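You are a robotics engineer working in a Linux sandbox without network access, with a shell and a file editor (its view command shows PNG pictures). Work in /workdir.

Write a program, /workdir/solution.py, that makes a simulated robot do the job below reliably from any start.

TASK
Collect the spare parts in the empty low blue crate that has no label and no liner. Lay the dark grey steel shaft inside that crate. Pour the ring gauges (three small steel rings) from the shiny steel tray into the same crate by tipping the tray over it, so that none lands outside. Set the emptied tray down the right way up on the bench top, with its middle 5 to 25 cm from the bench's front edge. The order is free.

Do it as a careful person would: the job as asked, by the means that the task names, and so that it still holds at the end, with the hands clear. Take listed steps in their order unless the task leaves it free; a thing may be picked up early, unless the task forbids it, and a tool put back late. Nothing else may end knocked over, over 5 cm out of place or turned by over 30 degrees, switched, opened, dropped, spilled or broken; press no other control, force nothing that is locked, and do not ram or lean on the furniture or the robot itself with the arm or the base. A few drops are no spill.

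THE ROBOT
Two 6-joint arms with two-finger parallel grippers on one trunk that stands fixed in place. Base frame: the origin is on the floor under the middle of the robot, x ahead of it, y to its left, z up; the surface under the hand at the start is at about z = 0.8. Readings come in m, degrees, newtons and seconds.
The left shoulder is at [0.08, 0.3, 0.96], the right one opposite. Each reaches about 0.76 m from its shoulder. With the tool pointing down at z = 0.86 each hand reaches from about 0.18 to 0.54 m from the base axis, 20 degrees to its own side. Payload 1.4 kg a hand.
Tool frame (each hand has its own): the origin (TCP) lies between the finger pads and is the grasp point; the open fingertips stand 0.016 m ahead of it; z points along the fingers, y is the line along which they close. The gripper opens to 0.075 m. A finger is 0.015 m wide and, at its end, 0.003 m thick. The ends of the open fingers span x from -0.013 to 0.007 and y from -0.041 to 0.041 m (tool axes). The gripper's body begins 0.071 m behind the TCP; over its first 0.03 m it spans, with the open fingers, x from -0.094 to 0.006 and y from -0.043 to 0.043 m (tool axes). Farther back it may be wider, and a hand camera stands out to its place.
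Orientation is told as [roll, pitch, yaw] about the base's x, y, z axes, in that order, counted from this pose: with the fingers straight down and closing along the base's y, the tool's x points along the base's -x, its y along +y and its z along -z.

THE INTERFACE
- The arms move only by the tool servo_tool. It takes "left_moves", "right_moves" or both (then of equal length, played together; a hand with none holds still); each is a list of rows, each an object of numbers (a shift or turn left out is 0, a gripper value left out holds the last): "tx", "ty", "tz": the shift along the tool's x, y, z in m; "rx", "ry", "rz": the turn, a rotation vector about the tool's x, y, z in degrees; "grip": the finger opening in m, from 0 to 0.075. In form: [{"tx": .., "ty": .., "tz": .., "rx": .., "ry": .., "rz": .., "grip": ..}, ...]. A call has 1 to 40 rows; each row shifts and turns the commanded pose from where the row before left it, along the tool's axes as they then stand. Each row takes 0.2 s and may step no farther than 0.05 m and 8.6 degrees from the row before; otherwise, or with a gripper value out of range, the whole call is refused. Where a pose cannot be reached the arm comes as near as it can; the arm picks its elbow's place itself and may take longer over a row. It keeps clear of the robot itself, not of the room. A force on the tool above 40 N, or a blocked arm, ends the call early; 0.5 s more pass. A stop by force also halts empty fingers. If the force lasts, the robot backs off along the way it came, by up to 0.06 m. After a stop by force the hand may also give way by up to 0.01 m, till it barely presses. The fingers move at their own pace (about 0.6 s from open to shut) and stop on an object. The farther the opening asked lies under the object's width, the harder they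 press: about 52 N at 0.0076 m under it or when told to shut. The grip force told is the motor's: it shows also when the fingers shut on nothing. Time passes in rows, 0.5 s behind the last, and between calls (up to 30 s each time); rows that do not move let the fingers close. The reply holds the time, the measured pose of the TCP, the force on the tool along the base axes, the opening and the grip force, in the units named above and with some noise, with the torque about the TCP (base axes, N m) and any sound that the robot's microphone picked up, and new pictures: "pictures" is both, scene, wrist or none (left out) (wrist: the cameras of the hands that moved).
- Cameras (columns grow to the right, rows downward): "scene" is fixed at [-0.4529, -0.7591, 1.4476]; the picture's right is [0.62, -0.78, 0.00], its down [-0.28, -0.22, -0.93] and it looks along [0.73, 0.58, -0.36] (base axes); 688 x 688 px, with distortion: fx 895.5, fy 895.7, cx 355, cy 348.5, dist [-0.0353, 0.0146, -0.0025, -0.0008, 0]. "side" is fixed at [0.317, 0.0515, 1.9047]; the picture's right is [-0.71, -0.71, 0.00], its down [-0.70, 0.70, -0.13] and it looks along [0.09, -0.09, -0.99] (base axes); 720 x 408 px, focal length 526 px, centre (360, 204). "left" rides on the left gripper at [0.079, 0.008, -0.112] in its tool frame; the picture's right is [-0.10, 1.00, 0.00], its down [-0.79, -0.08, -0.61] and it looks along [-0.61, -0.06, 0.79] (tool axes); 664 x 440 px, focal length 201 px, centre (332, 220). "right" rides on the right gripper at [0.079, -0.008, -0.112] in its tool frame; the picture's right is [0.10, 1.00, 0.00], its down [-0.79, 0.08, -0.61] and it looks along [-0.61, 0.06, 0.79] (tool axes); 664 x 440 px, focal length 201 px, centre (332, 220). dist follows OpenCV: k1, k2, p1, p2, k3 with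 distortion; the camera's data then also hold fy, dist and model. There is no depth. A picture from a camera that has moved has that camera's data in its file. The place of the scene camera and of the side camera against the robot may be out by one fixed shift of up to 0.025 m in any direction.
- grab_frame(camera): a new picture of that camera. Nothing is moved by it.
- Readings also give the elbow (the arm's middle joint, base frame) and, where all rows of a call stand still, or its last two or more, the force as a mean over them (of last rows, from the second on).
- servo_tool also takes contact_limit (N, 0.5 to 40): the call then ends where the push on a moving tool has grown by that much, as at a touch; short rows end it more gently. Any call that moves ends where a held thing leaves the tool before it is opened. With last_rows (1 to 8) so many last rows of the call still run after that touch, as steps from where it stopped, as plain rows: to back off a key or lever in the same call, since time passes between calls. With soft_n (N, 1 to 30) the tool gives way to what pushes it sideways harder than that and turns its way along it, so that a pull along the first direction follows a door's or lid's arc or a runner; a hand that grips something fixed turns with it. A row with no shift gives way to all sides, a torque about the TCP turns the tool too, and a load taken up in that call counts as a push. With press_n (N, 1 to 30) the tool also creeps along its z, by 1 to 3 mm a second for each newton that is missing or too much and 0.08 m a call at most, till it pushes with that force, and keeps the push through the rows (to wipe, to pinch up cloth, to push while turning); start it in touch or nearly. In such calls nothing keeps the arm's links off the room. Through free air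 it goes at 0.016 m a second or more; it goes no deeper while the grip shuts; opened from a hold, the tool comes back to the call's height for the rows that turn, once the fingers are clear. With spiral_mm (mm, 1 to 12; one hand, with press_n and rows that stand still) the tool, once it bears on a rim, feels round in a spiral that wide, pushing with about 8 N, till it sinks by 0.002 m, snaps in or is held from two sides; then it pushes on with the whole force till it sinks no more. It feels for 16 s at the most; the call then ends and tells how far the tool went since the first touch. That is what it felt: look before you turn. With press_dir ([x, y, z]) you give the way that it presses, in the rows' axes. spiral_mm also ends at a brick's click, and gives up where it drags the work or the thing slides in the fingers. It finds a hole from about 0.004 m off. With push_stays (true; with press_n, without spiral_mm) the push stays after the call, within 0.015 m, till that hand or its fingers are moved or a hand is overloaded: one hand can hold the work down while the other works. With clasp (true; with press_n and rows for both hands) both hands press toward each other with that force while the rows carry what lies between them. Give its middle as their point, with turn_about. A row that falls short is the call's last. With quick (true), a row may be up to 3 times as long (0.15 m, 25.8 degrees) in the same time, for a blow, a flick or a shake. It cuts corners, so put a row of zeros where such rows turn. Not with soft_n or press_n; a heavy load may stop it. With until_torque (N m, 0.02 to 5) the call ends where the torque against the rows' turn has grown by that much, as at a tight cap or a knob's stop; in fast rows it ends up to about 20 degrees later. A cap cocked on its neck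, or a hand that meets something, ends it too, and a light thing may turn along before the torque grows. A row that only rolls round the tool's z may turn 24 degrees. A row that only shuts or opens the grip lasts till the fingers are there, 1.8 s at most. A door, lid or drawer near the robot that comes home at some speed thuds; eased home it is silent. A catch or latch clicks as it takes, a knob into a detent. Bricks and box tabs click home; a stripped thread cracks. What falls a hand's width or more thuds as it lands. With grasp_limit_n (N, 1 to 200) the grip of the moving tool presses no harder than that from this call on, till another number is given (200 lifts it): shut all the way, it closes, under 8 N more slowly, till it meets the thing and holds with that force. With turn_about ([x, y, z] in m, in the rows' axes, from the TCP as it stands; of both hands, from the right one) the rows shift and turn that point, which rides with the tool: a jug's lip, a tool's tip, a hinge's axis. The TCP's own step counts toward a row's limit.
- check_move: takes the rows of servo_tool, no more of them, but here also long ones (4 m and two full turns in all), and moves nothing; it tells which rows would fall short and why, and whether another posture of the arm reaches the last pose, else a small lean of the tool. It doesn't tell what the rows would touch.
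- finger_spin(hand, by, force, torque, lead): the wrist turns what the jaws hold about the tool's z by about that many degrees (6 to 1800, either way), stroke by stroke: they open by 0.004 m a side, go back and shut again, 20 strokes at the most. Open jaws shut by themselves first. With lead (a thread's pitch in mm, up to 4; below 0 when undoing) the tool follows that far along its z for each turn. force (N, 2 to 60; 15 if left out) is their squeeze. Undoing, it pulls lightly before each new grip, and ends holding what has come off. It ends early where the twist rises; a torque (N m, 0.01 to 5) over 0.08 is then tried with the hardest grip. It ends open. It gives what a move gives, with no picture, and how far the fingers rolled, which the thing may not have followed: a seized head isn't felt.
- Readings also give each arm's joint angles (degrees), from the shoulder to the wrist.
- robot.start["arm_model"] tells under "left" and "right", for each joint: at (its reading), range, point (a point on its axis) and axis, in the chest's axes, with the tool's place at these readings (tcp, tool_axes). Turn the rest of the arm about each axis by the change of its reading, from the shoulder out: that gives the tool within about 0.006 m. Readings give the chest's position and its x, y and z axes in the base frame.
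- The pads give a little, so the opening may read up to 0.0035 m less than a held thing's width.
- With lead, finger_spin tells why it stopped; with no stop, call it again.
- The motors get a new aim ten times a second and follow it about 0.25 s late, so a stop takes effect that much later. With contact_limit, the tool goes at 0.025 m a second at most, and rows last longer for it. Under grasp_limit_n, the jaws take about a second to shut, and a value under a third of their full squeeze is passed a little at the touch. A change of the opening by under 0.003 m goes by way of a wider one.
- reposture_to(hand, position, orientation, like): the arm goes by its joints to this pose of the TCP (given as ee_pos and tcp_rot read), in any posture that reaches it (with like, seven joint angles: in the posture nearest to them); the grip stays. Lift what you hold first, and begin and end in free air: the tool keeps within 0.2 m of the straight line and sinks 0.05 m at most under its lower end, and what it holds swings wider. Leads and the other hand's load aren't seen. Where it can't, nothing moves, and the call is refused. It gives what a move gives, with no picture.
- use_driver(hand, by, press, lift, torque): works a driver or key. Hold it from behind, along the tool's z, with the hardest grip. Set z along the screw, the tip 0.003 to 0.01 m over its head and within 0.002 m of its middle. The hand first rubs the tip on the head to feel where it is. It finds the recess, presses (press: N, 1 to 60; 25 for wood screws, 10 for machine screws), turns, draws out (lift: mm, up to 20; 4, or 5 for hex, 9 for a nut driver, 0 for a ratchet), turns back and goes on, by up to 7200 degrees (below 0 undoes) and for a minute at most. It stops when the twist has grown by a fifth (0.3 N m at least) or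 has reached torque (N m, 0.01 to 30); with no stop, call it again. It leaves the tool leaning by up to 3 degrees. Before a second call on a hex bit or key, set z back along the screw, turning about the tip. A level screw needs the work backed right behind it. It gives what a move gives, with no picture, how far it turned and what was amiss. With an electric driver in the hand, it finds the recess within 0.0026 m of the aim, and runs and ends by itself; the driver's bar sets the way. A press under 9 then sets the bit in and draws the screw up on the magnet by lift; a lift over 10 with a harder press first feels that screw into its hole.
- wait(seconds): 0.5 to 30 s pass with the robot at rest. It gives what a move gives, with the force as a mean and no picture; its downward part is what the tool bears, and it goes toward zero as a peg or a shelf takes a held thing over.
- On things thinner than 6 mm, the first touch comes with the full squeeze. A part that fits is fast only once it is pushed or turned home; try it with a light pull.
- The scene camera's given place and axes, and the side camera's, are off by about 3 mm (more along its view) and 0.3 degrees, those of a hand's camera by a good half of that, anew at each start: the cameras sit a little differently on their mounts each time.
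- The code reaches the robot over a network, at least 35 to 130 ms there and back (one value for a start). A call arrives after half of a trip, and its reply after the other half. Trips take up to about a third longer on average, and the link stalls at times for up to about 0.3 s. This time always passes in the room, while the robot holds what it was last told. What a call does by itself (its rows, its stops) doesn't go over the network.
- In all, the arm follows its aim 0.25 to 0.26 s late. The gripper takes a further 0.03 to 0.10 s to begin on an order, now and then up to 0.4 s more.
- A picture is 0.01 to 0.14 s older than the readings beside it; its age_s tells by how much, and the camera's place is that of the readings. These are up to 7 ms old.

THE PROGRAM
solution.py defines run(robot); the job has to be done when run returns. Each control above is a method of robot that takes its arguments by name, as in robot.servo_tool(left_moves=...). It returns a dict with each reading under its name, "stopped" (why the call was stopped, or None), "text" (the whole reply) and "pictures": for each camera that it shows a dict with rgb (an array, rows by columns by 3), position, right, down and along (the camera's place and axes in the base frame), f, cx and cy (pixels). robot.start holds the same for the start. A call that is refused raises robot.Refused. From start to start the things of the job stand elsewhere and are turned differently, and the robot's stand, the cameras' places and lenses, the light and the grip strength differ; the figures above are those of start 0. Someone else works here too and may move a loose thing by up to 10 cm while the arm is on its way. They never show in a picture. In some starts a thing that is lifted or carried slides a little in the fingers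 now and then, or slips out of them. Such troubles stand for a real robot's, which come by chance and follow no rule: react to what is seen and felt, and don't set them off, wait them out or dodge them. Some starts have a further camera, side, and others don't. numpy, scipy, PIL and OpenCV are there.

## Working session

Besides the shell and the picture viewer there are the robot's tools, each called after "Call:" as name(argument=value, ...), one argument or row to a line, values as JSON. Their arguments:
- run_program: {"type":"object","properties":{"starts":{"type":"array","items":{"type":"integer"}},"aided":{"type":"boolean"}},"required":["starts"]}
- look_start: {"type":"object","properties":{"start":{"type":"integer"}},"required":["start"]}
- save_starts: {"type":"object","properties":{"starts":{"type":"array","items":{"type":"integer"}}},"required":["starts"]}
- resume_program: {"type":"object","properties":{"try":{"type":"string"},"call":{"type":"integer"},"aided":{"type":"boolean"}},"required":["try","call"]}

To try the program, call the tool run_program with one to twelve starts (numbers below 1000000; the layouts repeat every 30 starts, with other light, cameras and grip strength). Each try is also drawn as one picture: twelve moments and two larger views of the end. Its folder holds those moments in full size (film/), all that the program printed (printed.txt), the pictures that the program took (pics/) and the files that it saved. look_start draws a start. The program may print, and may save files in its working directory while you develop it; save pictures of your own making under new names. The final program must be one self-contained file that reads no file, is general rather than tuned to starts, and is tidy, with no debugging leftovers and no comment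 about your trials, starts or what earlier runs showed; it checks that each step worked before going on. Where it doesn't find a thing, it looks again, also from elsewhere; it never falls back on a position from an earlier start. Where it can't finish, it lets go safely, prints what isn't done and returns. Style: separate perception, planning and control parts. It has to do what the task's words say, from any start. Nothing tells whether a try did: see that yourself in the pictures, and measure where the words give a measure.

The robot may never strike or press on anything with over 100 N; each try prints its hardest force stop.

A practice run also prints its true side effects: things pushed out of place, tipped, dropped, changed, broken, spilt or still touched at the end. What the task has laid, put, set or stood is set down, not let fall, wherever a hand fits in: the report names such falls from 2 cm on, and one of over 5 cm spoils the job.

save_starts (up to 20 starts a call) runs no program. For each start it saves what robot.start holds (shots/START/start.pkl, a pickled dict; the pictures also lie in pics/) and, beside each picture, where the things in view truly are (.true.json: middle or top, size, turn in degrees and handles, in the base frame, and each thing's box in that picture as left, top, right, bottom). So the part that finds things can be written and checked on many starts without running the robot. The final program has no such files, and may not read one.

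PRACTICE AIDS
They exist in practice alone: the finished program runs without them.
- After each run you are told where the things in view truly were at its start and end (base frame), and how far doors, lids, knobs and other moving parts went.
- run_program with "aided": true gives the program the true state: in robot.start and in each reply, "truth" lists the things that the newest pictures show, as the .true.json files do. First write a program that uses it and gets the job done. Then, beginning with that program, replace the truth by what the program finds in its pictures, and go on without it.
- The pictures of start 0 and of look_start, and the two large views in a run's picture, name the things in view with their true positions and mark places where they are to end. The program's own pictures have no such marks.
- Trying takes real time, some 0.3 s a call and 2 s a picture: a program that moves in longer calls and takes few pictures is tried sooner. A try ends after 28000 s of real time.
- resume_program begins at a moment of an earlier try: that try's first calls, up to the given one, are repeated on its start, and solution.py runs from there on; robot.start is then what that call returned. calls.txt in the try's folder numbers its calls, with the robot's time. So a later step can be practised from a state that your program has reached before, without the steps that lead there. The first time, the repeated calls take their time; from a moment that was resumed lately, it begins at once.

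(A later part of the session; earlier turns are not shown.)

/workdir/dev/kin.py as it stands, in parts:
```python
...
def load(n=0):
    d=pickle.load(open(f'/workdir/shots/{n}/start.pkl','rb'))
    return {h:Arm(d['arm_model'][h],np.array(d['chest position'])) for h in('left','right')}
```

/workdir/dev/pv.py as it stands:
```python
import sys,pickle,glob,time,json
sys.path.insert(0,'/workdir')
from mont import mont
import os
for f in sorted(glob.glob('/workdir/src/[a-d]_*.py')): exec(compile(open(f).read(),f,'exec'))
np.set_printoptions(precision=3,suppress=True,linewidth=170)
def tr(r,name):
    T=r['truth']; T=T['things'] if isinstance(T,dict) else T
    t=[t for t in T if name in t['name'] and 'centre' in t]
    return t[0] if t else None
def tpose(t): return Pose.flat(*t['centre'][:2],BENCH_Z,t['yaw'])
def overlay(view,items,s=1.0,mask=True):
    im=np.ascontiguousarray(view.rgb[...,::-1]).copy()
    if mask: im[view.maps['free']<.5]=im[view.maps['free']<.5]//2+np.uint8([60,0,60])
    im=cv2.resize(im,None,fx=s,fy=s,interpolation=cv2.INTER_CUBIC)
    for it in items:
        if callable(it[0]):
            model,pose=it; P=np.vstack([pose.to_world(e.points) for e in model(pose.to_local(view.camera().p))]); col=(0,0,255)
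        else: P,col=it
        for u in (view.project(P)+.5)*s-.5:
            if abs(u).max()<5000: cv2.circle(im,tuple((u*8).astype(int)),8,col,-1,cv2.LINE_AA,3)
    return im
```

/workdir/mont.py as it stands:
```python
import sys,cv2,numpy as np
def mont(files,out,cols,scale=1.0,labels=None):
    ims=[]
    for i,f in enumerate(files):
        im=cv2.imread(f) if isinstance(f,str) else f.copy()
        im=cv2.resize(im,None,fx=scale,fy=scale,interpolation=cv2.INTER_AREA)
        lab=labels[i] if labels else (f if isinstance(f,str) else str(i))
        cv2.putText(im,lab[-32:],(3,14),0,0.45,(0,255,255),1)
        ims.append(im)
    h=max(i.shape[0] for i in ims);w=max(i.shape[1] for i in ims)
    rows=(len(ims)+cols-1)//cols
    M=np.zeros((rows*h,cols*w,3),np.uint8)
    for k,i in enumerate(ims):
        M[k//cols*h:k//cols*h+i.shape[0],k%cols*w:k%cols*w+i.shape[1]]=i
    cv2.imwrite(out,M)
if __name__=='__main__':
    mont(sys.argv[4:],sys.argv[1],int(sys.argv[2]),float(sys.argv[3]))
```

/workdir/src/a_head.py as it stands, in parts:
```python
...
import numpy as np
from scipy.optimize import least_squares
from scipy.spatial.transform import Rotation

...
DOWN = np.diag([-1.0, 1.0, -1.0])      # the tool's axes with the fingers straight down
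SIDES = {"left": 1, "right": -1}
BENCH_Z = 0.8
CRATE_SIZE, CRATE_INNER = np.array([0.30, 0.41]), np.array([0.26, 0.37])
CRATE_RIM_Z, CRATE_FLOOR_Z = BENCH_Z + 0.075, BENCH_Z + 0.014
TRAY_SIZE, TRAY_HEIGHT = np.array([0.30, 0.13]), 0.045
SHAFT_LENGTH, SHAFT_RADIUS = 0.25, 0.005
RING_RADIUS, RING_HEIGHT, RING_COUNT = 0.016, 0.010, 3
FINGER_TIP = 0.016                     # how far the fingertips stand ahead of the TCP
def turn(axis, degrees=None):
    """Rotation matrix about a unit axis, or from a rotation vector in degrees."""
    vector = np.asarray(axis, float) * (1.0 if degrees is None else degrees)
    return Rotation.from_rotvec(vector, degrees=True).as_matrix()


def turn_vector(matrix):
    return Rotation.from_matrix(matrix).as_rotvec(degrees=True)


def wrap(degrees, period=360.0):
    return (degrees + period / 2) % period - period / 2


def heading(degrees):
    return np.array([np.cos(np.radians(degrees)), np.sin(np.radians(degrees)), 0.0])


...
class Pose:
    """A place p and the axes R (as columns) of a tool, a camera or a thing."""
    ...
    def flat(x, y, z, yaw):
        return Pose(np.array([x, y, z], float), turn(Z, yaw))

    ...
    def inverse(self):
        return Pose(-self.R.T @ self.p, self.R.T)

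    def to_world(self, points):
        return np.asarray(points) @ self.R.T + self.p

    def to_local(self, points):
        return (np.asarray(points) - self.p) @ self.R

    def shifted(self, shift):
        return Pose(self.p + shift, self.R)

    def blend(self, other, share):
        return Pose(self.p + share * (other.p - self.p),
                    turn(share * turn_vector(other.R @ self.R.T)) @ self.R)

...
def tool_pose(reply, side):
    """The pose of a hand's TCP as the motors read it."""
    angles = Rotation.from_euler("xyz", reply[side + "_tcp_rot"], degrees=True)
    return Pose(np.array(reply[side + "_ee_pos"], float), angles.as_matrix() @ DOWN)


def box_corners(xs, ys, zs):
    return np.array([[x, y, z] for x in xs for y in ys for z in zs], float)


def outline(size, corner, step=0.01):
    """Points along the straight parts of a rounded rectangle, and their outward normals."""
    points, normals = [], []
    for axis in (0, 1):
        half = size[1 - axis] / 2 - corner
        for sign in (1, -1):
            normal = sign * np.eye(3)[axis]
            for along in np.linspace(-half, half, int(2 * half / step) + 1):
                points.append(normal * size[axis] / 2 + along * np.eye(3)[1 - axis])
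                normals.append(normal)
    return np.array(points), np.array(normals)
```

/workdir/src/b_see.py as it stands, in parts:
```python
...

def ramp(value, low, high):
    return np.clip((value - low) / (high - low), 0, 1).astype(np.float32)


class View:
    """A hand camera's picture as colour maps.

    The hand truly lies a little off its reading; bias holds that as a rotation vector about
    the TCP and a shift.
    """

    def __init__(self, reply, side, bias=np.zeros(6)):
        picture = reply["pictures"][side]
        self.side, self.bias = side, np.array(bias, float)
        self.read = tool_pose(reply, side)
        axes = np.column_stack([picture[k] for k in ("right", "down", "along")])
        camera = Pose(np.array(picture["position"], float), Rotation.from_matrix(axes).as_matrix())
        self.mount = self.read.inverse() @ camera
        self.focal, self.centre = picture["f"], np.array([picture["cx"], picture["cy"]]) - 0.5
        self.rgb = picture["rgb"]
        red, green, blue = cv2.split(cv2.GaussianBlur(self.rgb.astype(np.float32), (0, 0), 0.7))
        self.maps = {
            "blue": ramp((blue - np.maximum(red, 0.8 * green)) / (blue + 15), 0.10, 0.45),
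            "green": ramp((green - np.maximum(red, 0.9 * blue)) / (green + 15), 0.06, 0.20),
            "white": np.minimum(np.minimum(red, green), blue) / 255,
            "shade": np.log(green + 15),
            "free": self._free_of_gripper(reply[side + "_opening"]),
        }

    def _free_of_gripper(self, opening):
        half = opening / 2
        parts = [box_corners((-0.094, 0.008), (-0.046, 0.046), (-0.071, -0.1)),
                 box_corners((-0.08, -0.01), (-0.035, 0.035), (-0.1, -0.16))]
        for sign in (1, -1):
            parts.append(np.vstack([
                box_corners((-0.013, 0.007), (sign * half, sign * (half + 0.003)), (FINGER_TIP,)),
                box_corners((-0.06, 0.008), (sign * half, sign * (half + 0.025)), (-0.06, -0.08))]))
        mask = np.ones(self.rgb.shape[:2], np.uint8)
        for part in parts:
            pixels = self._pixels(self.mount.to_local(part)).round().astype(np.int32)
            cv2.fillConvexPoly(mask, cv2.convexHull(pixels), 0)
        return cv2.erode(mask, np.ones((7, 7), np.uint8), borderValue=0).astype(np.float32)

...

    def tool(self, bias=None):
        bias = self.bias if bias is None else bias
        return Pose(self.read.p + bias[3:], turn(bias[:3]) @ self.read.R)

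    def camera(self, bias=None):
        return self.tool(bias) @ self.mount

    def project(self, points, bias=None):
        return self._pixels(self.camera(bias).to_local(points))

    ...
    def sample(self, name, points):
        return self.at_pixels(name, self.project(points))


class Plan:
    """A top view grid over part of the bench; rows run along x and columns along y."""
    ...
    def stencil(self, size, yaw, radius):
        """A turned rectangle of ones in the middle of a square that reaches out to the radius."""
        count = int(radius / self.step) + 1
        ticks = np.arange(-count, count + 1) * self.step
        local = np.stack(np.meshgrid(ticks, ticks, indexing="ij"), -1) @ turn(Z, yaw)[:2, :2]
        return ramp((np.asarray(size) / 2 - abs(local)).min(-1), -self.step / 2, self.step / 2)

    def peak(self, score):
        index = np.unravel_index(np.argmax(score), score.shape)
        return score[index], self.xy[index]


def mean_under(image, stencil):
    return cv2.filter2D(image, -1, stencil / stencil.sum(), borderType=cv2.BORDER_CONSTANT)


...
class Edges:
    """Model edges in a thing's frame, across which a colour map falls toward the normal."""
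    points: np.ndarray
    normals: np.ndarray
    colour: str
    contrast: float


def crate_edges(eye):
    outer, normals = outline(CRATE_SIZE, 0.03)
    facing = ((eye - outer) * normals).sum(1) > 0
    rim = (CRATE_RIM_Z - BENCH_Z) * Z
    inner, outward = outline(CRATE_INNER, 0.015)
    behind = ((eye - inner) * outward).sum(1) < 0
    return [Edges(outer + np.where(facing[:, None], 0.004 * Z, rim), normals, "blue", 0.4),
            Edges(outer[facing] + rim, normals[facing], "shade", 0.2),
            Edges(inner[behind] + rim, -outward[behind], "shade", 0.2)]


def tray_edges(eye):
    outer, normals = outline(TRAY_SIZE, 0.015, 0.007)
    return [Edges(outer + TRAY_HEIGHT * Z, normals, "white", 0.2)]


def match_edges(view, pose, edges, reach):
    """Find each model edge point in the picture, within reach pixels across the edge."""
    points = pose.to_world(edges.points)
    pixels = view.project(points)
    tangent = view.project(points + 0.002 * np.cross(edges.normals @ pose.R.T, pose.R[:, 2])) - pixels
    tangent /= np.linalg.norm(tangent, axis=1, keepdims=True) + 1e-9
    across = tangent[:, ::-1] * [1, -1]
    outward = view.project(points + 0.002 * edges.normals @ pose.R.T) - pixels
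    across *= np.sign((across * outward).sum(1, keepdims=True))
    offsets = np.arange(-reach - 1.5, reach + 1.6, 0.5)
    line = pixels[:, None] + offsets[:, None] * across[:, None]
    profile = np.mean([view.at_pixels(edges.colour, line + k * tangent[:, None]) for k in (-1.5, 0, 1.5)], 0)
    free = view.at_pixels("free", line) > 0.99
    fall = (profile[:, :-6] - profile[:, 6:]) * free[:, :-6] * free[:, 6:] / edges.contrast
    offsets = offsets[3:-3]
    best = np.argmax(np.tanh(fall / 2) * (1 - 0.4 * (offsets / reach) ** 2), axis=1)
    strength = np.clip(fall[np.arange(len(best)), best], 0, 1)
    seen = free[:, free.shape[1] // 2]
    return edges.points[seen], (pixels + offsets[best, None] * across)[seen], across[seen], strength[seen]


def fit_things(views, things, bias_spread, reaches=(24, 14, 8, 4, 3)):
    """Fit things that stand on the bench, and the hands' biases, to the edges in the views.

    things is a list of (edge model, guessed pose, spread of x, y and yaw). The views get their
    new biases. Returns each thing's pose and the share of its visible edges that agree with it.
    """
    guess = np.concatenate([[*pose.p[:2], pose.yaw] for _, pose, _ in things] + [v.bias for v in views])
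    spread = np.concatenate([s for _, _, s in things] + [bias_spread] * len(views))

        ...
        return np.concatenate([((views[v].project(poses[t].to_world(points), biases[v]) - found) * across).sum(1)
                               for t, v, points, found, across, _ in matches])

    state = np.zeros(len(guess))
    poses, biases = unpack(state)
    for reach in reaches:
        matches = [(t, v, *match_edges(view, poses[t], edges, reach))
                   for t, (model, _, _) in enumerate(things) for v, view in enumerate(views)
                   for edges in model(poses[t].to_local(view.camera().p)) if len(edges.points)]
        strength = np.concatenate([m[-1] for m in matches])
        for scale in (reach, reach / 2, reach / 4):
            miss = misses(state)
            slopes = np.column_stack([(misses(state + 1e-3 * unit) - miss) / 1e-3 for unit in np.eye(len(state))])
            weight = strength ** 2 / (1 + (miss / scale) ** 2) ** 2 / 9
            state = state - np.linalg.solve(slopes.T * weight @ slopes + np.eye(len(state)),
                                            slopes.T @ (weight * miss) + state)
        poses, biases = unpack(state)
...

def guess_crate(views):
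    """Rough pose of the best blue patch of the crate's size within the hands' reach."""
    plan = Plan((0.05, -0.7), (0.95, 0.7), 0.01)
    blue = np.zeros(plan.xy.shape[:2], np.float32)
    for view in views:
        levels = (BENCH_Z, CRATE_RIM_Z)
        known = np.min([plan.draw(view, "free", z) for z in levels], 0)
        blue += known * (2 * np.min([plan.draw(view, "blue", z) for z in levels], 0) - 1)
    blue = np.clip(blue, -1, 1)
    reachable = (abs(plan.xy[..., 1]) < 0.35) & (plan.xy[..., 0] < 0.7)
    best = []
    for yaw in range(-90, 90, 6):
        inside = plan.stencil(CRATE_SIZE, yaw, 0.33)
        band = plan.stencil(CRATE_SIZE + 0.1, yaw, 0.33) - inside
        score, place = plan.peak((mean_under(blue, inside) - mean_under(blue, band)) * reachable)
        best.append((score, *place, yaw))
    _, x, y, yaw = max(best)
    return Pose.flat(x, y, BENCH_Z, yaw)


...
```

```bash
cd /workdir/src; python3 - <<'EOF'
s=open('a_head.py').read()
s=s.replace('''CRATE_SIZE, CRATE_INNER = np.array([0.30, 0.41]), np.array([0.26, 0.37])
CRATE_RIM_Z, CRATE_FLOOR_Z = BENCH_Z + 0.075, BENCH_Z + 0.014
TRAY_SIZE, TRAY_HEIGHT = np.array([0.30, 0.13]), 0.045
''','''CLUTTER_Z = BENCH_Z + 0.22              # other things on the bench are taken to be this tall
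CRATE_RIM, CRATE_INNER, CRATE_FOOT = np.array([[0.302, 0.413], [0.259, 0.372], [0.294, 0.405]])
CRATE_HEIGHT, CRATE_FLOOR = 0.075, 0.014
TRAY_RIM, TRAY_WALLS = np.array([[0.309, 0.141], [0.297, 0.127]])
TRAY_HEIGHT, TRAY_FLOOR = 0.045, 0.004
''').replace("from scipy.optimize import least_squares\n","")
s=s.replace('''def outline(size''','''def outside_by(points, size):
    """How far points lie outside a rectangle round the origin, seen from above; negative inside."""
    beyond = abs(points[..., :2]) - np.asarray(size) / 2
    return np.linalg.norm(np.maximum(beyond, 0), axis=-1) + np.minimum(beyond.max(-1), 0)


def outline(size''')
s=s.replace('''def box_corners(''','''def bias_pose(bias):
    """Where a hand truly is in its read frame, from a rotation vector and a shift."""
    return Pose(bias[3:], turn(bias[:3]))


def box_corners(''')
open('a_head.py','w').write(s)

s=open('b_see.py').read()
s=s[:s.index('def guess_crate')]
s=s.replace('''    The hand truly lies a little off its reading; bias holds that as a rotation vector about
    the TCP and a shift.
''','''    The hand truly lies a little off its reading; bias holds that, and fits refine it.
''').replace("def __init__(self, reply, side, bias=np.zeros(6)):","def __init__(self, reply, side, bias):")
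s=s.replace('''        parts = [box_corners((-0.094, 0.008), (-0.046, 0.046), (-0.071, -0.1)),
                 box_corners((-0.08, -0.01), (-0.035, 0.035), (-0.1, -0.16))]
''','''        parts = [box_corners((-0.094, 0.006), (-0.043, 0.043), (-0.071, -0.085)),
                 box_corners((-0.07, -0.015), (-0.03, 0.03), (-0.085, -0.17))]
''')
s=s.replace('''    def tool(self, bias=None):
        bias = self.bias if bias is None else bias
        return Pose(self.read.p + bias[3:], turn(bias[:3]) @ self.read.R)

    def camera(self, bias=None):
        return self.tool(bias) @ self.mount
''','''    def camera(self, bias=None):
        return self.read @ bias_pose(self.bias if bias is None else bias) @ self.mount
''')
a=s.index('def crate_edges');b=s.index('def match_edges')
s=s[:a]+'''def crate_edges(eye):
    def facing(points, normals):
        return ((eye - points) * normals).sum(1)

    rim, rim_out = outline(CRATE_RIM, 0.035)
    foot, foot_out = outline(CRATE_FOOT, 0.035)
    inner, inner_out = outline(CRATE_INNER, 0.015)
    far, near = facing(rim, rim_out) < 0.01, facing(rim, rim_out) > 0.04
    low, behind = facing(foot, foot_out) > 0.04, facing(inner, inner_out) < 0
    return [Edges(rim[far] + CRATE_HEIGHT * Z, rim_out[far], "blue", 0.4),
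            Edges(foot[low] + 0.009 * Z, foot_out[low], "blue", 0.4),
            Edges(rim[near] + CRATE_HEIGHT * Z, rim_out[near], "shade", 0.2, 8),
            Edges(inner[behind] + CRATE_HEIGHT * Z, -inner_out[behind], "shade", 0.2, 8)]


def tray_edges(_eye):
    rim, outward = outline(TRAY_RIM, 0.02, 0.007)
    return [Edges(rim + TRAY_HEIGHT * Z, outward, "white", 0.2)]


'''+s[b:]
s=s.replace("    contrast: float\n","    contrast: float\n    reach: float = np.inf              # an edge that has look-alikes is sought only this near\n")
s=s.replace("if len(edges.points)]","\n                   if len(edges.points) and reach <= edges.reach]").replace(".p)) \n",".p))\n")
s=s.replace("def fit_things(views, things, bias_spread, reaches=(24, 14, 8, 4, 3)):","def fit_things(views, things, bias_spread, reaches):")
s+='''def best_guesses(plan, score_at, yaws, count):
    """The best few distinct poses under a score map that depends on the yaw."""
    peaks = sorted(((*plan.peak(score_at(yaw)), yaw) for yaw in yaws), key=lambda peak: -peak[0])
    guesses = []
    for _, place, yaw in peaks:
        if all(np.linalg.norm(place - g.p[:2]) > 0.04 or abs(wrap(yaw - g.yaw, 180)) > 20 for g in guesses):
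            guesses.append(Pose.flat(*place, BENCH_Z, yaw))
    return guesses[:count]


def crate_is_bare(views, crate):
    """True if the crate's floor and outer walls are blue all over: no liner and no label."""
    floor = box_corners(np.linspace(-0.1, 0.1, 12), np.linspace(-0.15, 0.15, 16), (CRATE_FLOOR,))
    wall, outward = outline(CRATE_FOOT, 0.03)
    for view in views:
        eye = crate.to_local(view.camera().p)
        facing = wall[((eye - wall) * outward).sum(1) > 0.08]
        for points, least in ((floor, 0.75), (facing + 0.04 * Z, 0.85)):
            points = crate.to_world(points)
            if len(points) and (seen := view.sample("free", points) > 0.5).sum() > 10:
                if (view.sample("blue", points)[seen] > 0.3).mean() < least:
                    return False
    return True


def find_crate(views):
    """The bare low blue crate, or None. As its size is known, it also shows the hands' biases."""
    plan = Plan((0.05, -0.7), (0.95, 0.7), 0.01)
    blue = np.zeros(plan.xy.shape[:2], np.float32)
    for view in views:
        levels = (BENCH_Z, BENCH_Z + CRATE_HEIGHT)
        known = np.min([plan.draw(view, "free", z) for z in levels], 0)
        blue += known * (2 * np.min([plan.draw(view, "blue", z) for z in levels], 0) - 1)
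    within_reach = (abs(plan.xy[..., 1]) < 0.35) & (plan.xy[..., 0] < 0.7)

    def score_at(yaw):
        inside, around = (plan.stencil(CRATE_RIM + grow, yaw, 0.33) for grow in (0, 0.1))
        return (mean_under(blue, inside) - mean_under(blue, around - inside)) * within_reach

    before = [view.bias for view in views]
    for guess in best_guesses(plan, score_at, range(-90, 90, 6), 4):
        (crate, agree), = fit_things(views, [(crate_edges, guess, LOOSE)], NEW_BIAS, (36, 24, 14, 8, 4, 3))
        if agree > 0.7 and crate_is_bare(views, crate):
            return crate
        for view, bias in zip(views, before):
            view.bias = bias
    return None


def confirm_crate(view, crate):
    """Whether the crate shows where it is believed to be; if so, the view's bias is refined."""
    before = view.bias
    (_, agree), = fit_things([view], [(crate_edges, crate, FIXED)], KNOWN_BIAS, (10, 6, 3))
    if agree < 0.55 or np.linalg.norm(view.bias[3:]) > 0.015:
        view.bias = before
        return False
    return True


def find_tray(view, expected=None):
    """The tray, upright on the bench, by its bright rim round bare steel; or None."""
    plan = Plan((0.1, -0.85), (0.85, 0.35), 0.006)
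    z = BENCH_Z + TRAY_HEIGHT
    free = plan.draw(view, "free", z)
    bright = (plan.draw(view, "white", z) - 0.45) * free
    steel = (1 - 2 * np.maximum(plan.draw(view, "green", z), plan.draw(view, "blue", z))) * free

    def score_at(yaw):
        inside, rim, around = (plan.stencil(TRAY_RIM + grow, yaw, 0.2) for grow in (-0.022, 0.002, 0.04))
        return (2 * mean_under(bright, rim - inside) + 0.5 * mean_under(steel, inside)
                - mean_under(np.maximum(bright, 0), around - rim) - 0.3 * mean_under(steel, around - rim))

    def guesses():
        if expected is not None:
            yield expected
        yield from best_guesses(plan, score_at, range(-90, 90, 4), 4)

    before = view.bias
    for guess in guesses():
        (tray, agree), = fit_things([view], [(tray_edges, guess, LOOSE)], HELD_BIAS, (10, 6, 3))
        view.bias = before
        if agree > 0.8:
            return tray
    return None


@dataclass
class BenchEdge:
    """The bench's front edge: a level unit vector into the bench, and the edge's place along it."""
    inward: np.ndarray
    offset: float

    def depth(self, points):
        return np.asarray(points)[..., :2] @ self.inward[:2] - self.offset


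def find_bench_edge(views):
    """The straight line at which the green mat begins, or None."""
    offsets, along = np.arange(0.15, 0.55, 0.004), np.arange(-0.8, 0.55, 0.01)
    best = (0.1, None)
    for angle in np.arange(-20, 20.1, 1.0):
        points = offsets[:, None, None] * heading(angle) + along[:, None] * heading(angle + 90) + BENCH_Z * Z
        rise = 0
        for view in views:
            green, free = view.sample("green", points), view.sample("free", points)
            rise = rise + ((green[4:] - green[:-4]) * free[4:] * free[:-4]).mean(1)
        rise = np.convolve(rise, np.ones(3) / 3, "same")
        if rise.max() > best[0]:
            best = (rise.max(), BenchEdge(heading(angle), offsets[np.argmax(rise) + 2]))
    return best[1]


class Clutter:
    """Where on the bench there is something other than bare mat, the crate and the tray."""

    def __init__(self, views, edge, crate, tray):
        self.plan = Plan((0.1, -1.0), (1.0, 0.8), 0.005)
        bare, seen = np.zeros((2, *self.plan.xy.shape[:2]), bool)
        for view in views:
            hidden = view.maps["free"] < 0.5
            for pose, size, height in ((crate, CRATE_RIM, CRATE_HEIGHT), (tray, TRAY_RIM, TRAY_HEIGHT)):
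                if pose is not None:
                    hidden |= silhouette(view, pose, size + 0.012, height)
            view.maps["open"] = (~hidden).astype(np.float32)
            seen |= self.plan.draw(view, "open", BENCH_Z) > 0.5
            bare |= self.plan.draw(view, "green", BENCH_Z) > 0.5
        taken = (seen & ~bare & (edge.depth(self.plan.xy) > 0.015)).astype(np.uint8)
        taken = cv2.morphologyEx(taken, cv2.MORPH_OPEN, np.ones((5, 5), np.uint8))
        self.gap = cv2.distanceTransform(1 - taken, cv2.DIST_L2, 5) * self.plan.step

    def distance(self, points):
        index = np.round((points[..., :2] - self.plan.xy[0, 0]) / self.plan.step).astype(int)
        index = np.clip(index, 0, np.array(self.gap.shape) - 1)
        return self.gap[index[..., 0], index[..., 1]]


def silhouette(view, pose, size, height):
    """The pixels that a box standing at the pose covers."""
    around = outline(size, 0, 0.02)[0]
    pixels = view.project(pose.to_world(np.vstack([around, around + height * Z])))
    pixels = pixels[(pixels != -1000).all(1)].round().astype(np.int32)
    mask = np.zeros(view.rgb.shape[:2], np.uint8)
    if len(pixels) > 2:
        cv2.fillConvexPoly(mask, cv2.convexHull(pixels), 1)
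    return mask > 0


def find_shaft(view, z, allowed, expected=None):
    """A lone grey bar of the shaft's size, level at height z, on mat or crate; or None.

    allowed tells for points on the bench whether the shaft is sought there.
    """
    view.maps["grey"] = 1 - np.maximum(view.maps["green"], view.maps["blue"])
    plan = Plan((0.15, -0.35), (0.8, 0.7), 0.003)
    grey, free = plan.draw(view, "grey", z), plan.draw(view, "free", z) * allowed(plan.xy)
    grey = cv2.blur(grey, (2, 2))

    def score_at(yaw):
        across = heading(yaw + 90)[1::-1] * 0.012 / plan.step
        flanks = [cv2.warpAffine(np.maximum(grey, 1 - free), np.c_[np.eye(2), sign * across], grey.shape[::-1])
                  for sign in (1, -1)]
        ridge = np.maximum(grey * free - np.maximum(*flanks), 0)
        return mean_under(ridge, plan.stencil((0.14, 0.004), yaw, 0.072))

    for guess in best_guesses(plan, score_at, range(-90, 90, 4), 3):
        shaft = trace_shaft(view, Pose(np.r_[guess.p[:2], z], guess.R), allowed, expected)
        if shaft is not None:
            return shaft
    return None


def trace_shaft(view, line, allowed, expected):
    """Follow a grey bar along a guessed line and place the shaft's middle on it; or None."""
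    along, across = np.arange(-0.3, 0.3, 0.002), np.arange(-0.022, 0.0221, 0.001)
    grid = box_corners(along, across, (0,)).reshape(len(along), len(across), 3)
    for width in (8, 5, 3):
        points = line.to_world(grid)
        grey, free = view.sample("grey", points), view.sample("free", points) * allowed(points)
        core = cv2.blur(grey * free, (7, 3))
        flank = cv2.blur(np.maximum(grey, 1 - free), (3, 3))
        middle = np.arange(len(across) // 2 - width, len(across) // 2 + width + 1)
        ridge = core[:, middle] - np.maximum(flank[:, middle - 11], flank[:, middle + 11])
        bar = ridge.max(1) > 0.3
        if bar.sum() < 30:
            return None
        weight = np.maximum(ridge[bar] - 0.7 * ridge[bar].max(1, keepdims=True), 0)
        offset, keep = weight @ across[middle] / weight.sum(1), np.ones(bar.sum())
        for _ in range(5):
            slope, shift = np.polyfit(along[bar], offset, 1, w=keep)
            keep = 1 / (1 + ((offset - slope * along[bar] - shift) / 0.002) ** 2)
        line = line @ Pose.flat(0, shift, 0, np.degrees(slope))
    bare = (cv2.blur(np.maximum(grey, 1 - free), (7, 1))[:, len(across) // 2] < 0.15)
    count = int(SHAFT_LENGTH / 0.002)
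    score = np.convolve(bar * 1.0 - bare, np.ones(count), "same")
    if score.max() < 0.35 * count:
        return None
    likely = along[score > score.max() - 2]
    wanted = likely.mean() if expected is None or np.ptp(likely) < 0.02 else line.to_local(expected.p)[0]
    return line @ Pose.flat(np.clip(wanted, likely.min(), likely.max()), 0, 0, 0)


'''
s=s.replace('''def ramp(''','''LOOSE, FIXED = [0.1, 0.1, 20.0], [1e-4, 1e-4, 0.01]       # spreads of a thing's x, y and yaw
NEW_BIAS = [4.0] * 3 + [0.003] * 3                          # spreads of a hand's bias
KNOWN_BIAS = [1.2] * 3 + [0.003] * 3
HELD_BIAS = [0.5] * 3 + [0.002] * 3


def ramp(''',1)
open('b_see.py','w').write(s)
EOF
cat > c_plan.py <<'EOF'
# ======================================================================================
# Planning
# ======================================================================================

JOINT_LIMITS = np.array([[-148, 173], [-88, 118], [2, 175], [-88, 88], [2, 178], [-118, 118.0]])
UPPER_ARM, FOREARM, WRIST_LINK, SHOULDER_OUT, ELBOW_OFFSET = 0.264, 0.2522, 0.074, 0.02, 13.76
WRIST_IN_TOOL = np.array([-0.0437, 0.0, -0.1664])
SHAFT_OPENING, WALL_OPENING = 0.036, 0.04


def arm_base(side):
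    return np.array([0.06, 0.3 * SIDES[side], 0.96])


def arm_joints(side, p, R):
    """Inverse kinematics for one pose or many: the joint angles, and the reach that is left."""
    sign = SIDES[side]
    wrist = p + R @ WRIST_IN_TOOL - arm_base(side)
    swing = np.arctan2(wrist[..., 1], wrist[..., 0])
    outward = np.stack([np.cos(swing), np.sin(swing), 0 * swing], -1)
    lateral = np.cross(Z, outward)
    x, z = R[..., 0], R[..., 2]
    dip = (np.arctan2((z * outward).sum(-1), z[..., 2]) + 0.4 * np.pi) % (2 * np.pi) - 0.4 * np.pi
    x_unrolled = np.cos(dip)[..., None] * outward - np.sin(dip)[..., None] * Z
    roll = np.arctan2((x * np.cross(z, x_unrolled)).sum(-1), (x * x_unrolled).sum(-1))
    out = np.hypot(wrist[..., 0], wrist[..., 1]) - SHOULDER_OUT - WRIST_LINK * np.sin(dip)
    up = wrist[..., 2] - WRIST_LINK * np.cos(dip)
    span = np.hypot(out, up)
    bend = np.arccos(np.clip((span ** 2 - UPPER_ARM ** 2 - FOREARM ** 2) / (2 * UPPER_ARM * FOREARM), -1, 1))
    shoulder = np.arctan2(out, up) - np.arctan2(FOREARM * np.sin(bend), UPPER_ARM + FOREARM * np.cos(bend))
    elbow = bend + np.radians(ELBOW_OFFSET)
    sideways = np.pi / 2 + sign * np.arcsin(np.clip((z * lateral).sum(-1), -1, 1))
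    joints = np.stack([-sign * swing, shoulder, elbow, dip - shoulder - elbow, sideways, -sign * roll], -1)
    return np.degrees(joints), UPPER_ARM + FOREARM - span


def arm_pose(side, joints):
    """Forward kinematics."""
    sign = SIDES[side]
    swing, shoulder, elbow, wrist, sideways, roll = joints
    plane = turn(Z, -sign * swing)
    links = ((UPPER_ARM, shoulder), (FOREARM, shoulder + elbow - ELBOW_OFFSET),
             (WRIST_LINK, shoulder + elbow + wrist))
    place = SHOULDER_OUT * X + sum(length * turn(Y, angle) @ Z for length, angle in links)
    axes = plane @ turn(Y, links[2][1]) @ turn(X, -sign * (sideways - 90)) @ turn(Z, -sign * roll)
    return Pose(arm_base(side) + plane @ place - axes @ WRIST_IN_TOOL, axes)


def hand_points(opening):
    """Points on the outside of the fingers, the gripper's body, its camera and the wrist."""
    parts = []
    for share in np.linspace(0, 1, 6):
        half = opening / 2 + 0.003 + 0.019 * share
        parts.append(box_corners(np.linspace(-0.013 - 0.081 * share ** 1.5, 0.007, 4), (-half, half),
                                 (FINGER_TIP - 0.087 * share,)))
    parts.append(box_corners(np.linspace(-0.094, 0.006, 6), np.linspace(-0.045, 0.045, 5), (-0.071, -0.1)))
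    parts.append(box_corners((0.03, 0.06, 0.08, 0.1), (-0.025, 0, 0.025), (-0.1, -0.135)))
    parts.append(box_corners((-0.08, -0.008), (-0.035, 0.035), (-0.13, -0.16, -0.19, -0.22, -0.26)))
    return np.vstack(parts)


def tray_points():
    rim, foot = outline(TRAY_RIM, 0, 0.018)[0], outline(TRAY_WALLS, 0, 0.018)[0]
    return np.vstack([rim + TRAY_HEIGHT * Z, foot + TRAY_HEIGHT / 2 * Z, foot])


def shaft_points():
    return box_corners(np.linspace(-SHAFT_LENGTH / 2, SHAFT_LENGTH / 2, 17), (0,), (0,))


@dataclass
class Scene:
    """What is known of the bench."""
    crate: Pose
    edge: BenchEdge
    clutter: Clutter
    tray: Pose = None
    shaft: Pose = None

    def crate_gap(self, points):
        local = self.crate.to_local(points)
        outer = outside_by(local, CRATE_RIM)
        wall = np.maximum(np.maximum(outer, -outside_by(local, CRATE_INNER)), local[..., 2] - CRATE_HEIGHT)
        return wall

    def clutter_gap(self, points):
        return np.maximum(self.clutter.distance(points), points[..., 2] - CLUTTER_Z)

    def in_crate(self, points, margin=0.0):
        return outside_by((points[..., :2] - self.crate.p[:2]) @ self.crate.R[:2, :2], CRATE_INNER) < -margin

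    def on_mat(self, points):
        local = (points[..., :2] - self.crate.p[:2]) @ self.crate.R[:2, :2]
        return (self.edge.depth(points) > 0.004) & (outside_by(local, CRATE_RIM) > -0.015)


class Planner:
    """Plans true poses of one hand."""

    def __init__(self, side, bias, scene):
        self.side, self.scene, self.to_read = side, scene, bias_pose(bias).inverse()

    def joints(self, p, R):
        return arm_joints(self.side, p + R @ self.to_read.p, R @ self.to_read.R)

    def strain(self, p, R, sag=0.0):
        """Zero for poses well within reach, and growing beyond. sag is the wrist's under a level load."""
        joints, reach = self.joints(p, R)
        joints[..., 3] -= sag * np.hypot(R[..., 0, 2], R[..., 1, 2])
        spare = np.minimum(joints - JOINT_LIMITS[:, 0], JOINT_LIMITS[:, 1] - joints).min(-1)
        return np.maximum(0.012 - reach, 0) + 0.004 * np.maximum(3 - spare, 0)

    def crowding(self, p, R, points, margin):
        """How far points that ride on the tool come within the margin of the crate or the clutter."""
        world = np.einsum("...ij,kj->...ki", R, points) + p[..., None, :]
        near_crate = np.maximum(margin - self.scene.crate_gap(world).min(-1), 0)
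        near_clutter = np.maximum(0.03 - self.scene.clutter_gap(world).min(-1), 0)
        return near_crate + 0.5 * near_clutter

    def eased(self, pose, points, margin, sag=0.0, back=0.2):
        """The nearest pose, drawn in toward the arm's base or raised, that is in reach and clear."""
        inward = (arm_base(self.side) - pose.p) * [1, 1, 0]
        draw, rise = np.array([[d, r] for d in np.arange(0, back + 1e-6, 0.01) for r in np.arange(0, 0.26, 0.01)]).T
        p = pose.p + draw[:, None] * inward / np.linalg.norm(inward) + rise[:, None] * Z
        R = np.broadcast_to(pose.R, (len(p), 3, 3))
        cost = np.hypot(draw, rise) + 60 * self.strain(p, R, sag) + 15 * self.crowding(p, R, points, margin)
        return Pose(p[np.argmin(cost)], pose.R)

    def route(self, start, goal, points, margin, sag=0.0):
        """Waypoints from near the start to the goal, each eased; the tool rolls the way that the wrist can."""
        ends = [self.joints(pose.p, pose.R)[0] for pose in (start, goal)]
        count = int(max(np.linalg.norm(goal.p - start.p) / 0.06, abs(ends[1] - ends[0])[3:].max() / 20)) + 1
        path = []
        for share in np.arange(1, count) / count:
            axes = arm_pose(self.side, ends[0] + share * (ends[1] - ends[0])).R @ self.to_read.R.T
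            path.append(self.eased(Pose(start.p + share * (goal.p - start.p), axes), points, margin, sag))
        return path + [goal]

    def cheapest(self, poses, costs, points, margin, above):
        """The index and cost of the best of the poses, which must be in reach a little above as well."""
        p, R = np.array([pose.p for pose in poses]), np.array([pose.R for pose in poses])
        strain = self.strain(p, R) + 0.2 * self.strain(p + above * Z, R)
        total = costs + 6000 * strain + 3000 * self.crowding(p, R, points, margin)
        total[self.strain(p, R) > 0.008] = np.inf
        return int(np.argmin(total)), total.min()

    # ---- the shaft

    def shaft_grasp(self, shaft):
        """The tool's pose on the shaft's middle, with the fingertips down on the surface; or None."""
        tips = box_corners((-0.013, 0.007), (-0.008, 0.008), (FINGER_TIP,))
        poses, costs = [], []
        for flip in (0, 180):
            for lean in range(-20, 31, 10):
                for roll in range(-30, 31, 5):
                    axes = shaft.R @ turn(Z, flip) @ turn(X, roll) @ turn(Y, -lean) @ DOWN
                    lowest = ((tips - [-0.003, 0, 0]) @ axes.T)[:, 2].min()
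                    depth = (lowest + SHAFT_RADIUS) / axes[2, 2]
                    poses.append(Pose(shaft.p - axes @ [-0.003, 0, depth], axes))
                    costs.append(0.6 * abs(lean) + abs(roll) + 0.05 * abs(wrap(shaft.yaw + flip)))
        best, cost = self.cheapest(poses, np.array(costs), hand_points(SHAFT_OPENING), 0.012, 0.09)
        return poses[best] if np.isfinite(cost) else None

    def shaft_place(self, held):
        """The tool's pose for laying the shaft along the crate's near side; held is the shaft in the tool."""
        crate, poses, costs = self.scene.crate, [], []
        level = held.inverse()
        for x in np.linspace(-0.06, 0.06, 7):
            for y in (-0.02, 0, 0.02):
                for yaw in (-100, -90, -80, 80, 90, 100):
                    for roll in range(-40, 41, 10):
                        shaft = crate @ Pose(np.array([x, y, CRATE_FLOOR + SHAFT_RADIUS]), turn(Z, yaw) @ turn(X, roll))
                        poses.append(shaft @ level)
                        slant = np.degrees(np.arcsin(abs(poses[-1].R[2, 1])))
                        costs.append(300 * shaft.p[0] + 200 * abs(y) + slant + 0.3 * abs(abs(yaw) - 90))
        points = np.vstack([hand_points(SHAFT_OPENING), held.to_world(shaft_points())])
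        best, cost = self.cheapest(poses, np.array(costs), points, 0.025, 0.09)
        return poses[best] if np.isfinite(cost) else None

    # ---- the tray

    def tray_grasp(self, tray):
        """The tray's pose with its far end along x, and the tool's pose on one of its long walls; or None.

        The tool leans back toward the robot as far as the reach allows: the wrist then has that
        much more travel left for tipping.
        """
        options, costs = [], []
        for flip in (0, 180):
            turned = tray @ Pose.flat(0, 0, 0, flip)
            for wall in (-1, 1):
                for along in (-0.03, -0.045):
                    for lean in range(-16, 21, 2):
                        axes = turn(Y, -lean) @ DOWN
                        tips = box_corners((-0.013, 0.007), (0,), (FINGER_TIP,)) @ axes.T
                        place = [along, wall * TRAY_WALLS[1] / 2, TRAY_FLOOR + 0.002 - tips[:, 2].min()]
                        options.append((turned, turned @ Pose(np.array(place), axes)))
                        costs.append(lean + 5 * wall + 0.1 * abs(turned.yaw) + 400 * abs(along))
        poses = [tool for _, tool in options]
        best, cost = self.cheapest(poses, np.array(costs), hand_points(WALL_OPENING), 0.012, 0.035)
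        return options[best] if np.isfinite(cost) else None

    def tipped(self, held, lip, tilt):
        """The tool's pose that holds the tray's near lip at a place, tipped in the arm's own plane."""
        ray = lip - arm_base(self.side)
        sideways = held.inverse().p[1] / np.hypot(*ray[:2])
        axes = turn(Z, np.degrees(np.arctan2(ray[1], ray[0]) + np.arcsin(sideways))) @ turn(Y, -tilt)
        return Pose(lip - axes @ [-TRAY_RIM[0] / 2, 0, TRAY_HEIGHT], axes) @ held.inverse()

    def tipping_path(self, held, tilts):
        """Tool poses that tip the tray, with its lip low and well inside the crate."""
        points = np.vstack([hand_points(0), held.to_world(tray_points())])
        best = (np.inf, None)
        for x in (-0.05, 0, 0.025, 0.05):
            for y in (-0.1, 0, 0.05, 0.1):
                lip = self.scene.crate.to_world([x, y, CRATE_HEIGHT + 0.02])
                pose = self.eased(self.tipped(held, lip, 118), points, 0.025, TRAY_SAG, back=0)
                cost = (pose @ held).p[2] + 0.3 * np.hypot(x, y) + 60 * self.strain(pose.p, pose.R, TRAY_SAG)
                best = min(best, (cost, lip), key=lambda option: option[0])
        return [self.eased(self.tipped(held, best[1], tilt), points, 0.025, TRAY_SAG, back=0.2 if tilt < 75 else 0.02)
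                for tilt in tilts]

    def tray_place(self, held):
        """The tool's pose for standing the tray on bare mat, its middle about 15 cm from the edge; or None."""
        edge, poses, costs = self.scene.edge, [], []
        along = np.cross(Z, edge.inward)
        foot = np.vstack([outline(TRAY_RIM * share, 0, 0.02)[0] for share in (1, 0.5)])
        for depth in (0.12, 0.14, 0.16, 0.18):
            for offset in np.arange(-0.7, 0, 0.02):
                for yaw in range(-90, 91, 15):
                    tray = Pose((edge.offset + depth) * edge.inward + offset * along + BENCH_Z * Z, turn(Z, yaw))
                    ground = tray.to_world(foot)
                    room = min(self.scene.clutter.distance(ground).min(), edge.depth(ground).min() + 0.015,
                               outside_by(self.scene.crate.to_local(ground), CRATE_RIM).min() - 0.01)
                    if room > 0.005:
                        poses.append(tray @ held.inverse())
                        costs.append(1500 * max(0.04 - room, 0) + 200 * abs(depth - 0.15) + 0.1 * abs(yaw)
                                     - 40 * offset)
        if not poses:
            return None
        best, cost = self.cheapest(poses, np.array(costs), hand_points(WALL_OPENING), 0.015, 0.06)
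        return poses[best] if np.isfinite(cost) else None


TRAY_SAG = 10.0


def survey_pose(side, number):
    """Places from which a hand's camera overlooks the bench; each number is another viewpoint."""
    x, y, z, lean, yaw = ((0.32, 0.27, 1.05, 16, 0), (0.33, 0.15, 1.04, 12, 15), (0.31, 0.40, 1.05, 18, -12))[number % 3]
    return Pose(np.array([x, y * SIDES[side], z]), turn(Z, yaw * SIDES[side]) @ turn(Y, -lean) @ DOWN)


EOF
cat > d_ctl.py <<'EOF'
# ======================================================================================
# Control
# ======================================================================================

class Setback(Exception):
    """A step did not work; the job looks again and goes on from what it then sees."""


class Hand:
    """Moves one hand through true poses, making up for its bias and for the give of its joints."""

    def __init__(self, robot, side):
        self.robot, self.side, self.reply = robot, side, robot.start
        self.bias = np.zeros(6)
        self.aim = tool_pose(self.reply, side)         # the pose that the robot was last told
        self.give = np.zeros(6)                        # joint angles reached, less those told
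        self.holding = False

    @property
    def pose(self):
        return tool_pose(self.reply, self.side) @ bias_pose(self.bias)

    @property
    def opening(self):
        return self.reply[self.side + "_opening"]

    def _joints(self, pose):
        return arm_joints(self.side, pose.p, pose.R)[0]

    def _rows_to(self, aim, step, angle):
        start = self.aim
        count = max(np.linalg.norm(aim.p - start.p) / step, np.linalg.norm(turn_vector(start.R.T @ aim.R)) / angle)
        rows, count = [], int(np.ceil(count - 1e-6))
        for k in range(count):
            move = start.blend(aim, k / count).inverse() @ start.blend(aim, (k + 1) / count)
            rows.append(dict(zip(("tx", "ty", "tz", "rx", "ry", "rz"), map(float, [*move.p, *turn_vector(move.R)]))))
        self.aim = aim
        return rows

    def _send(self, rows, **options):
        for first in range(0, len(rows), 40):
            self.reply = self.robot.servo_tool(**{self.side + "_moves": rows[first:first + 40]}, **options)
            TRACE(self)
            if self.reply["stopped"] or "out of reach" in self.reply["text"]:
                self.aim, self.give = tool_pose(self.reply, self.side), np.zeros(6)
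                raise Setback(f"the {self.side} hand stopped: {self.reply['stopped'] or 'out of reach'}")

    def move(self, path, step=0.04, angle=8.0, learn=True, opening=None):
        """Go through the poses; step and angle limit each row. learn is for moves that end in free air."""
        rows = []
        for pose in path:
            joints = self._joints(pose @ bias_pose(self.bias).inverse()) - self.give
            joints = np.clip(joints, JOINT_LIMITS[:, 0] + 1, JOINT_LIMITS[:, 1] - 1)
            joints[2] = max(joints[2], ELBOW_OFFSET + 12)
            rows += self._rows_to(arm_pose(self.side, joints), step, angle)
        rows = rows or [{}]
        if opening is not None:
            rows[0]["grip"] = opening
        self._send(rows)
        if learn:
            self.give = self._joints(tool_pose(self.reply, self.side)) - self._joints(self.aim)

    def carry(self, path, step=0.02, angle=4.0):
        """Go through the poses one by one, so that the give follows the changing load."""
        for pose in path:
            self.move([pose], step, angle)

    def settle(self, pose, within=0.004):
        for _ in range(3):
            if np.linalg.norm(self.pose.p - pose.p) < within:
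                break
            self.move([pose], 0.015, 4.0)

    def grip(self, opening):
        self._send([{"grip": opening}, {}, {}])

    def look(self):
        self._send([{}], pictures="wrist")
        return View(self.reply, self.side, self.bias)


EOF
cat > ../dev/trace.py <<'EOF'
import pickle
LOG=[]
def TRACE(h):
    L=h.reply;n=h.side;p=tool_pose(L,n)
    extra=[l for l in L['text'].split('\n') if not l.startswith(('left_','right_','chest','time_s','left joints','right joints')) and 'picture' not in l[:12]]
    open('trace.txt','a').write(f"t={L['time_s']:.1f} {n[0]} p={h.pose.p.round(3)} z={h.pose.R[:,2].round(2)} lag={((p.p-h.aim.p)*1e3).round().astype(int)} F={L[n+'_ft_force']} op={L[n+'_opening']} q={[round(a) for i,a in enumerate(L[n+'_joint angles']) if i!=2]} {L['stopped'] or ''} {' | '.join(extra)[:200]}\n")
    if L.get('pictures'): LOG.append((n,h.bias.copy(),L)); pickle.dump(LOG,open('log.pkl','wb'))
def NOTE(*a): open('trace.txt','a').write('# '+' '.join(map(str,a))+'\n')
np.set_printoptions(precision=3,suppress=True,linewidth=170)
EOF
cat > ../dev/e5.py <<'EOF'
def run(robot):
    H=[Hand(robot,s) for s in SIDES]
    for h in H: h.move([h.pose.shifted([-.02,0,.07]),survey_pose(h.side,0)],opening=0.0); h.look()
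    for k in (1,2):
        for h in H: h.move([survey_pose(h.side,k)]); h.look()
EOF
cd /workdir; cat src/[a-d]_*.py dev/trace.py dev/e5.py > solution.py
cd dev; echo 'def TRACE(h): pass' >> pv.py; python3 - <<'EOF'
from pv import *
for s in SIDES:
    for k in range(3):
        q=np.array([10,20,90,30,80,20.])+np.random.uniform(-40,40,6); P=arm_pose(s,q); print((arm_joints(s,P.p,P.R)[0]-q).round(4), arm_joints(s,survey_pose(s,k).p,survey_pose(s,k).R))
EOF
```

```text
[-0. -0.  0. -0.  0. -0.] (array([ 6.68 , -5.342, 92.912, 76.532, 91.837,  6.424]), np.float64(0.11825345515226993))
[-0.  0.  0.  0.  0. -0.] (array([28.023,  8.594, 80.48 , 82.093, 98.155, 42.392]), np.float64(0.08500424532966905))
[-0.  0. -0.  0.  0. -0.] (array([-23.005,  -4.385,  92.021,  77.461,  79.789, -33.666]), np.float64(0.11570817100266262))
[-0.  0.  0. -0. -0. -0.] (array([ 6.68 , -5.342, 92.912, 76.532, 91.837,  6.424]), np.float64(0.11825345515226993))
[ 0.  0. -0.  0.  0.  0.] (array([28.023,  8.594, 80.48 , 82.093, 98.155, 42.392]), np.float64(0.08500424532966905))
[ 0. -0.  0. -0.  0.  0.] (array([-23.005,  -4.385,  92.021,  77.461,  79.789, -33.666]), np.float64(0.11570817100266262))
```

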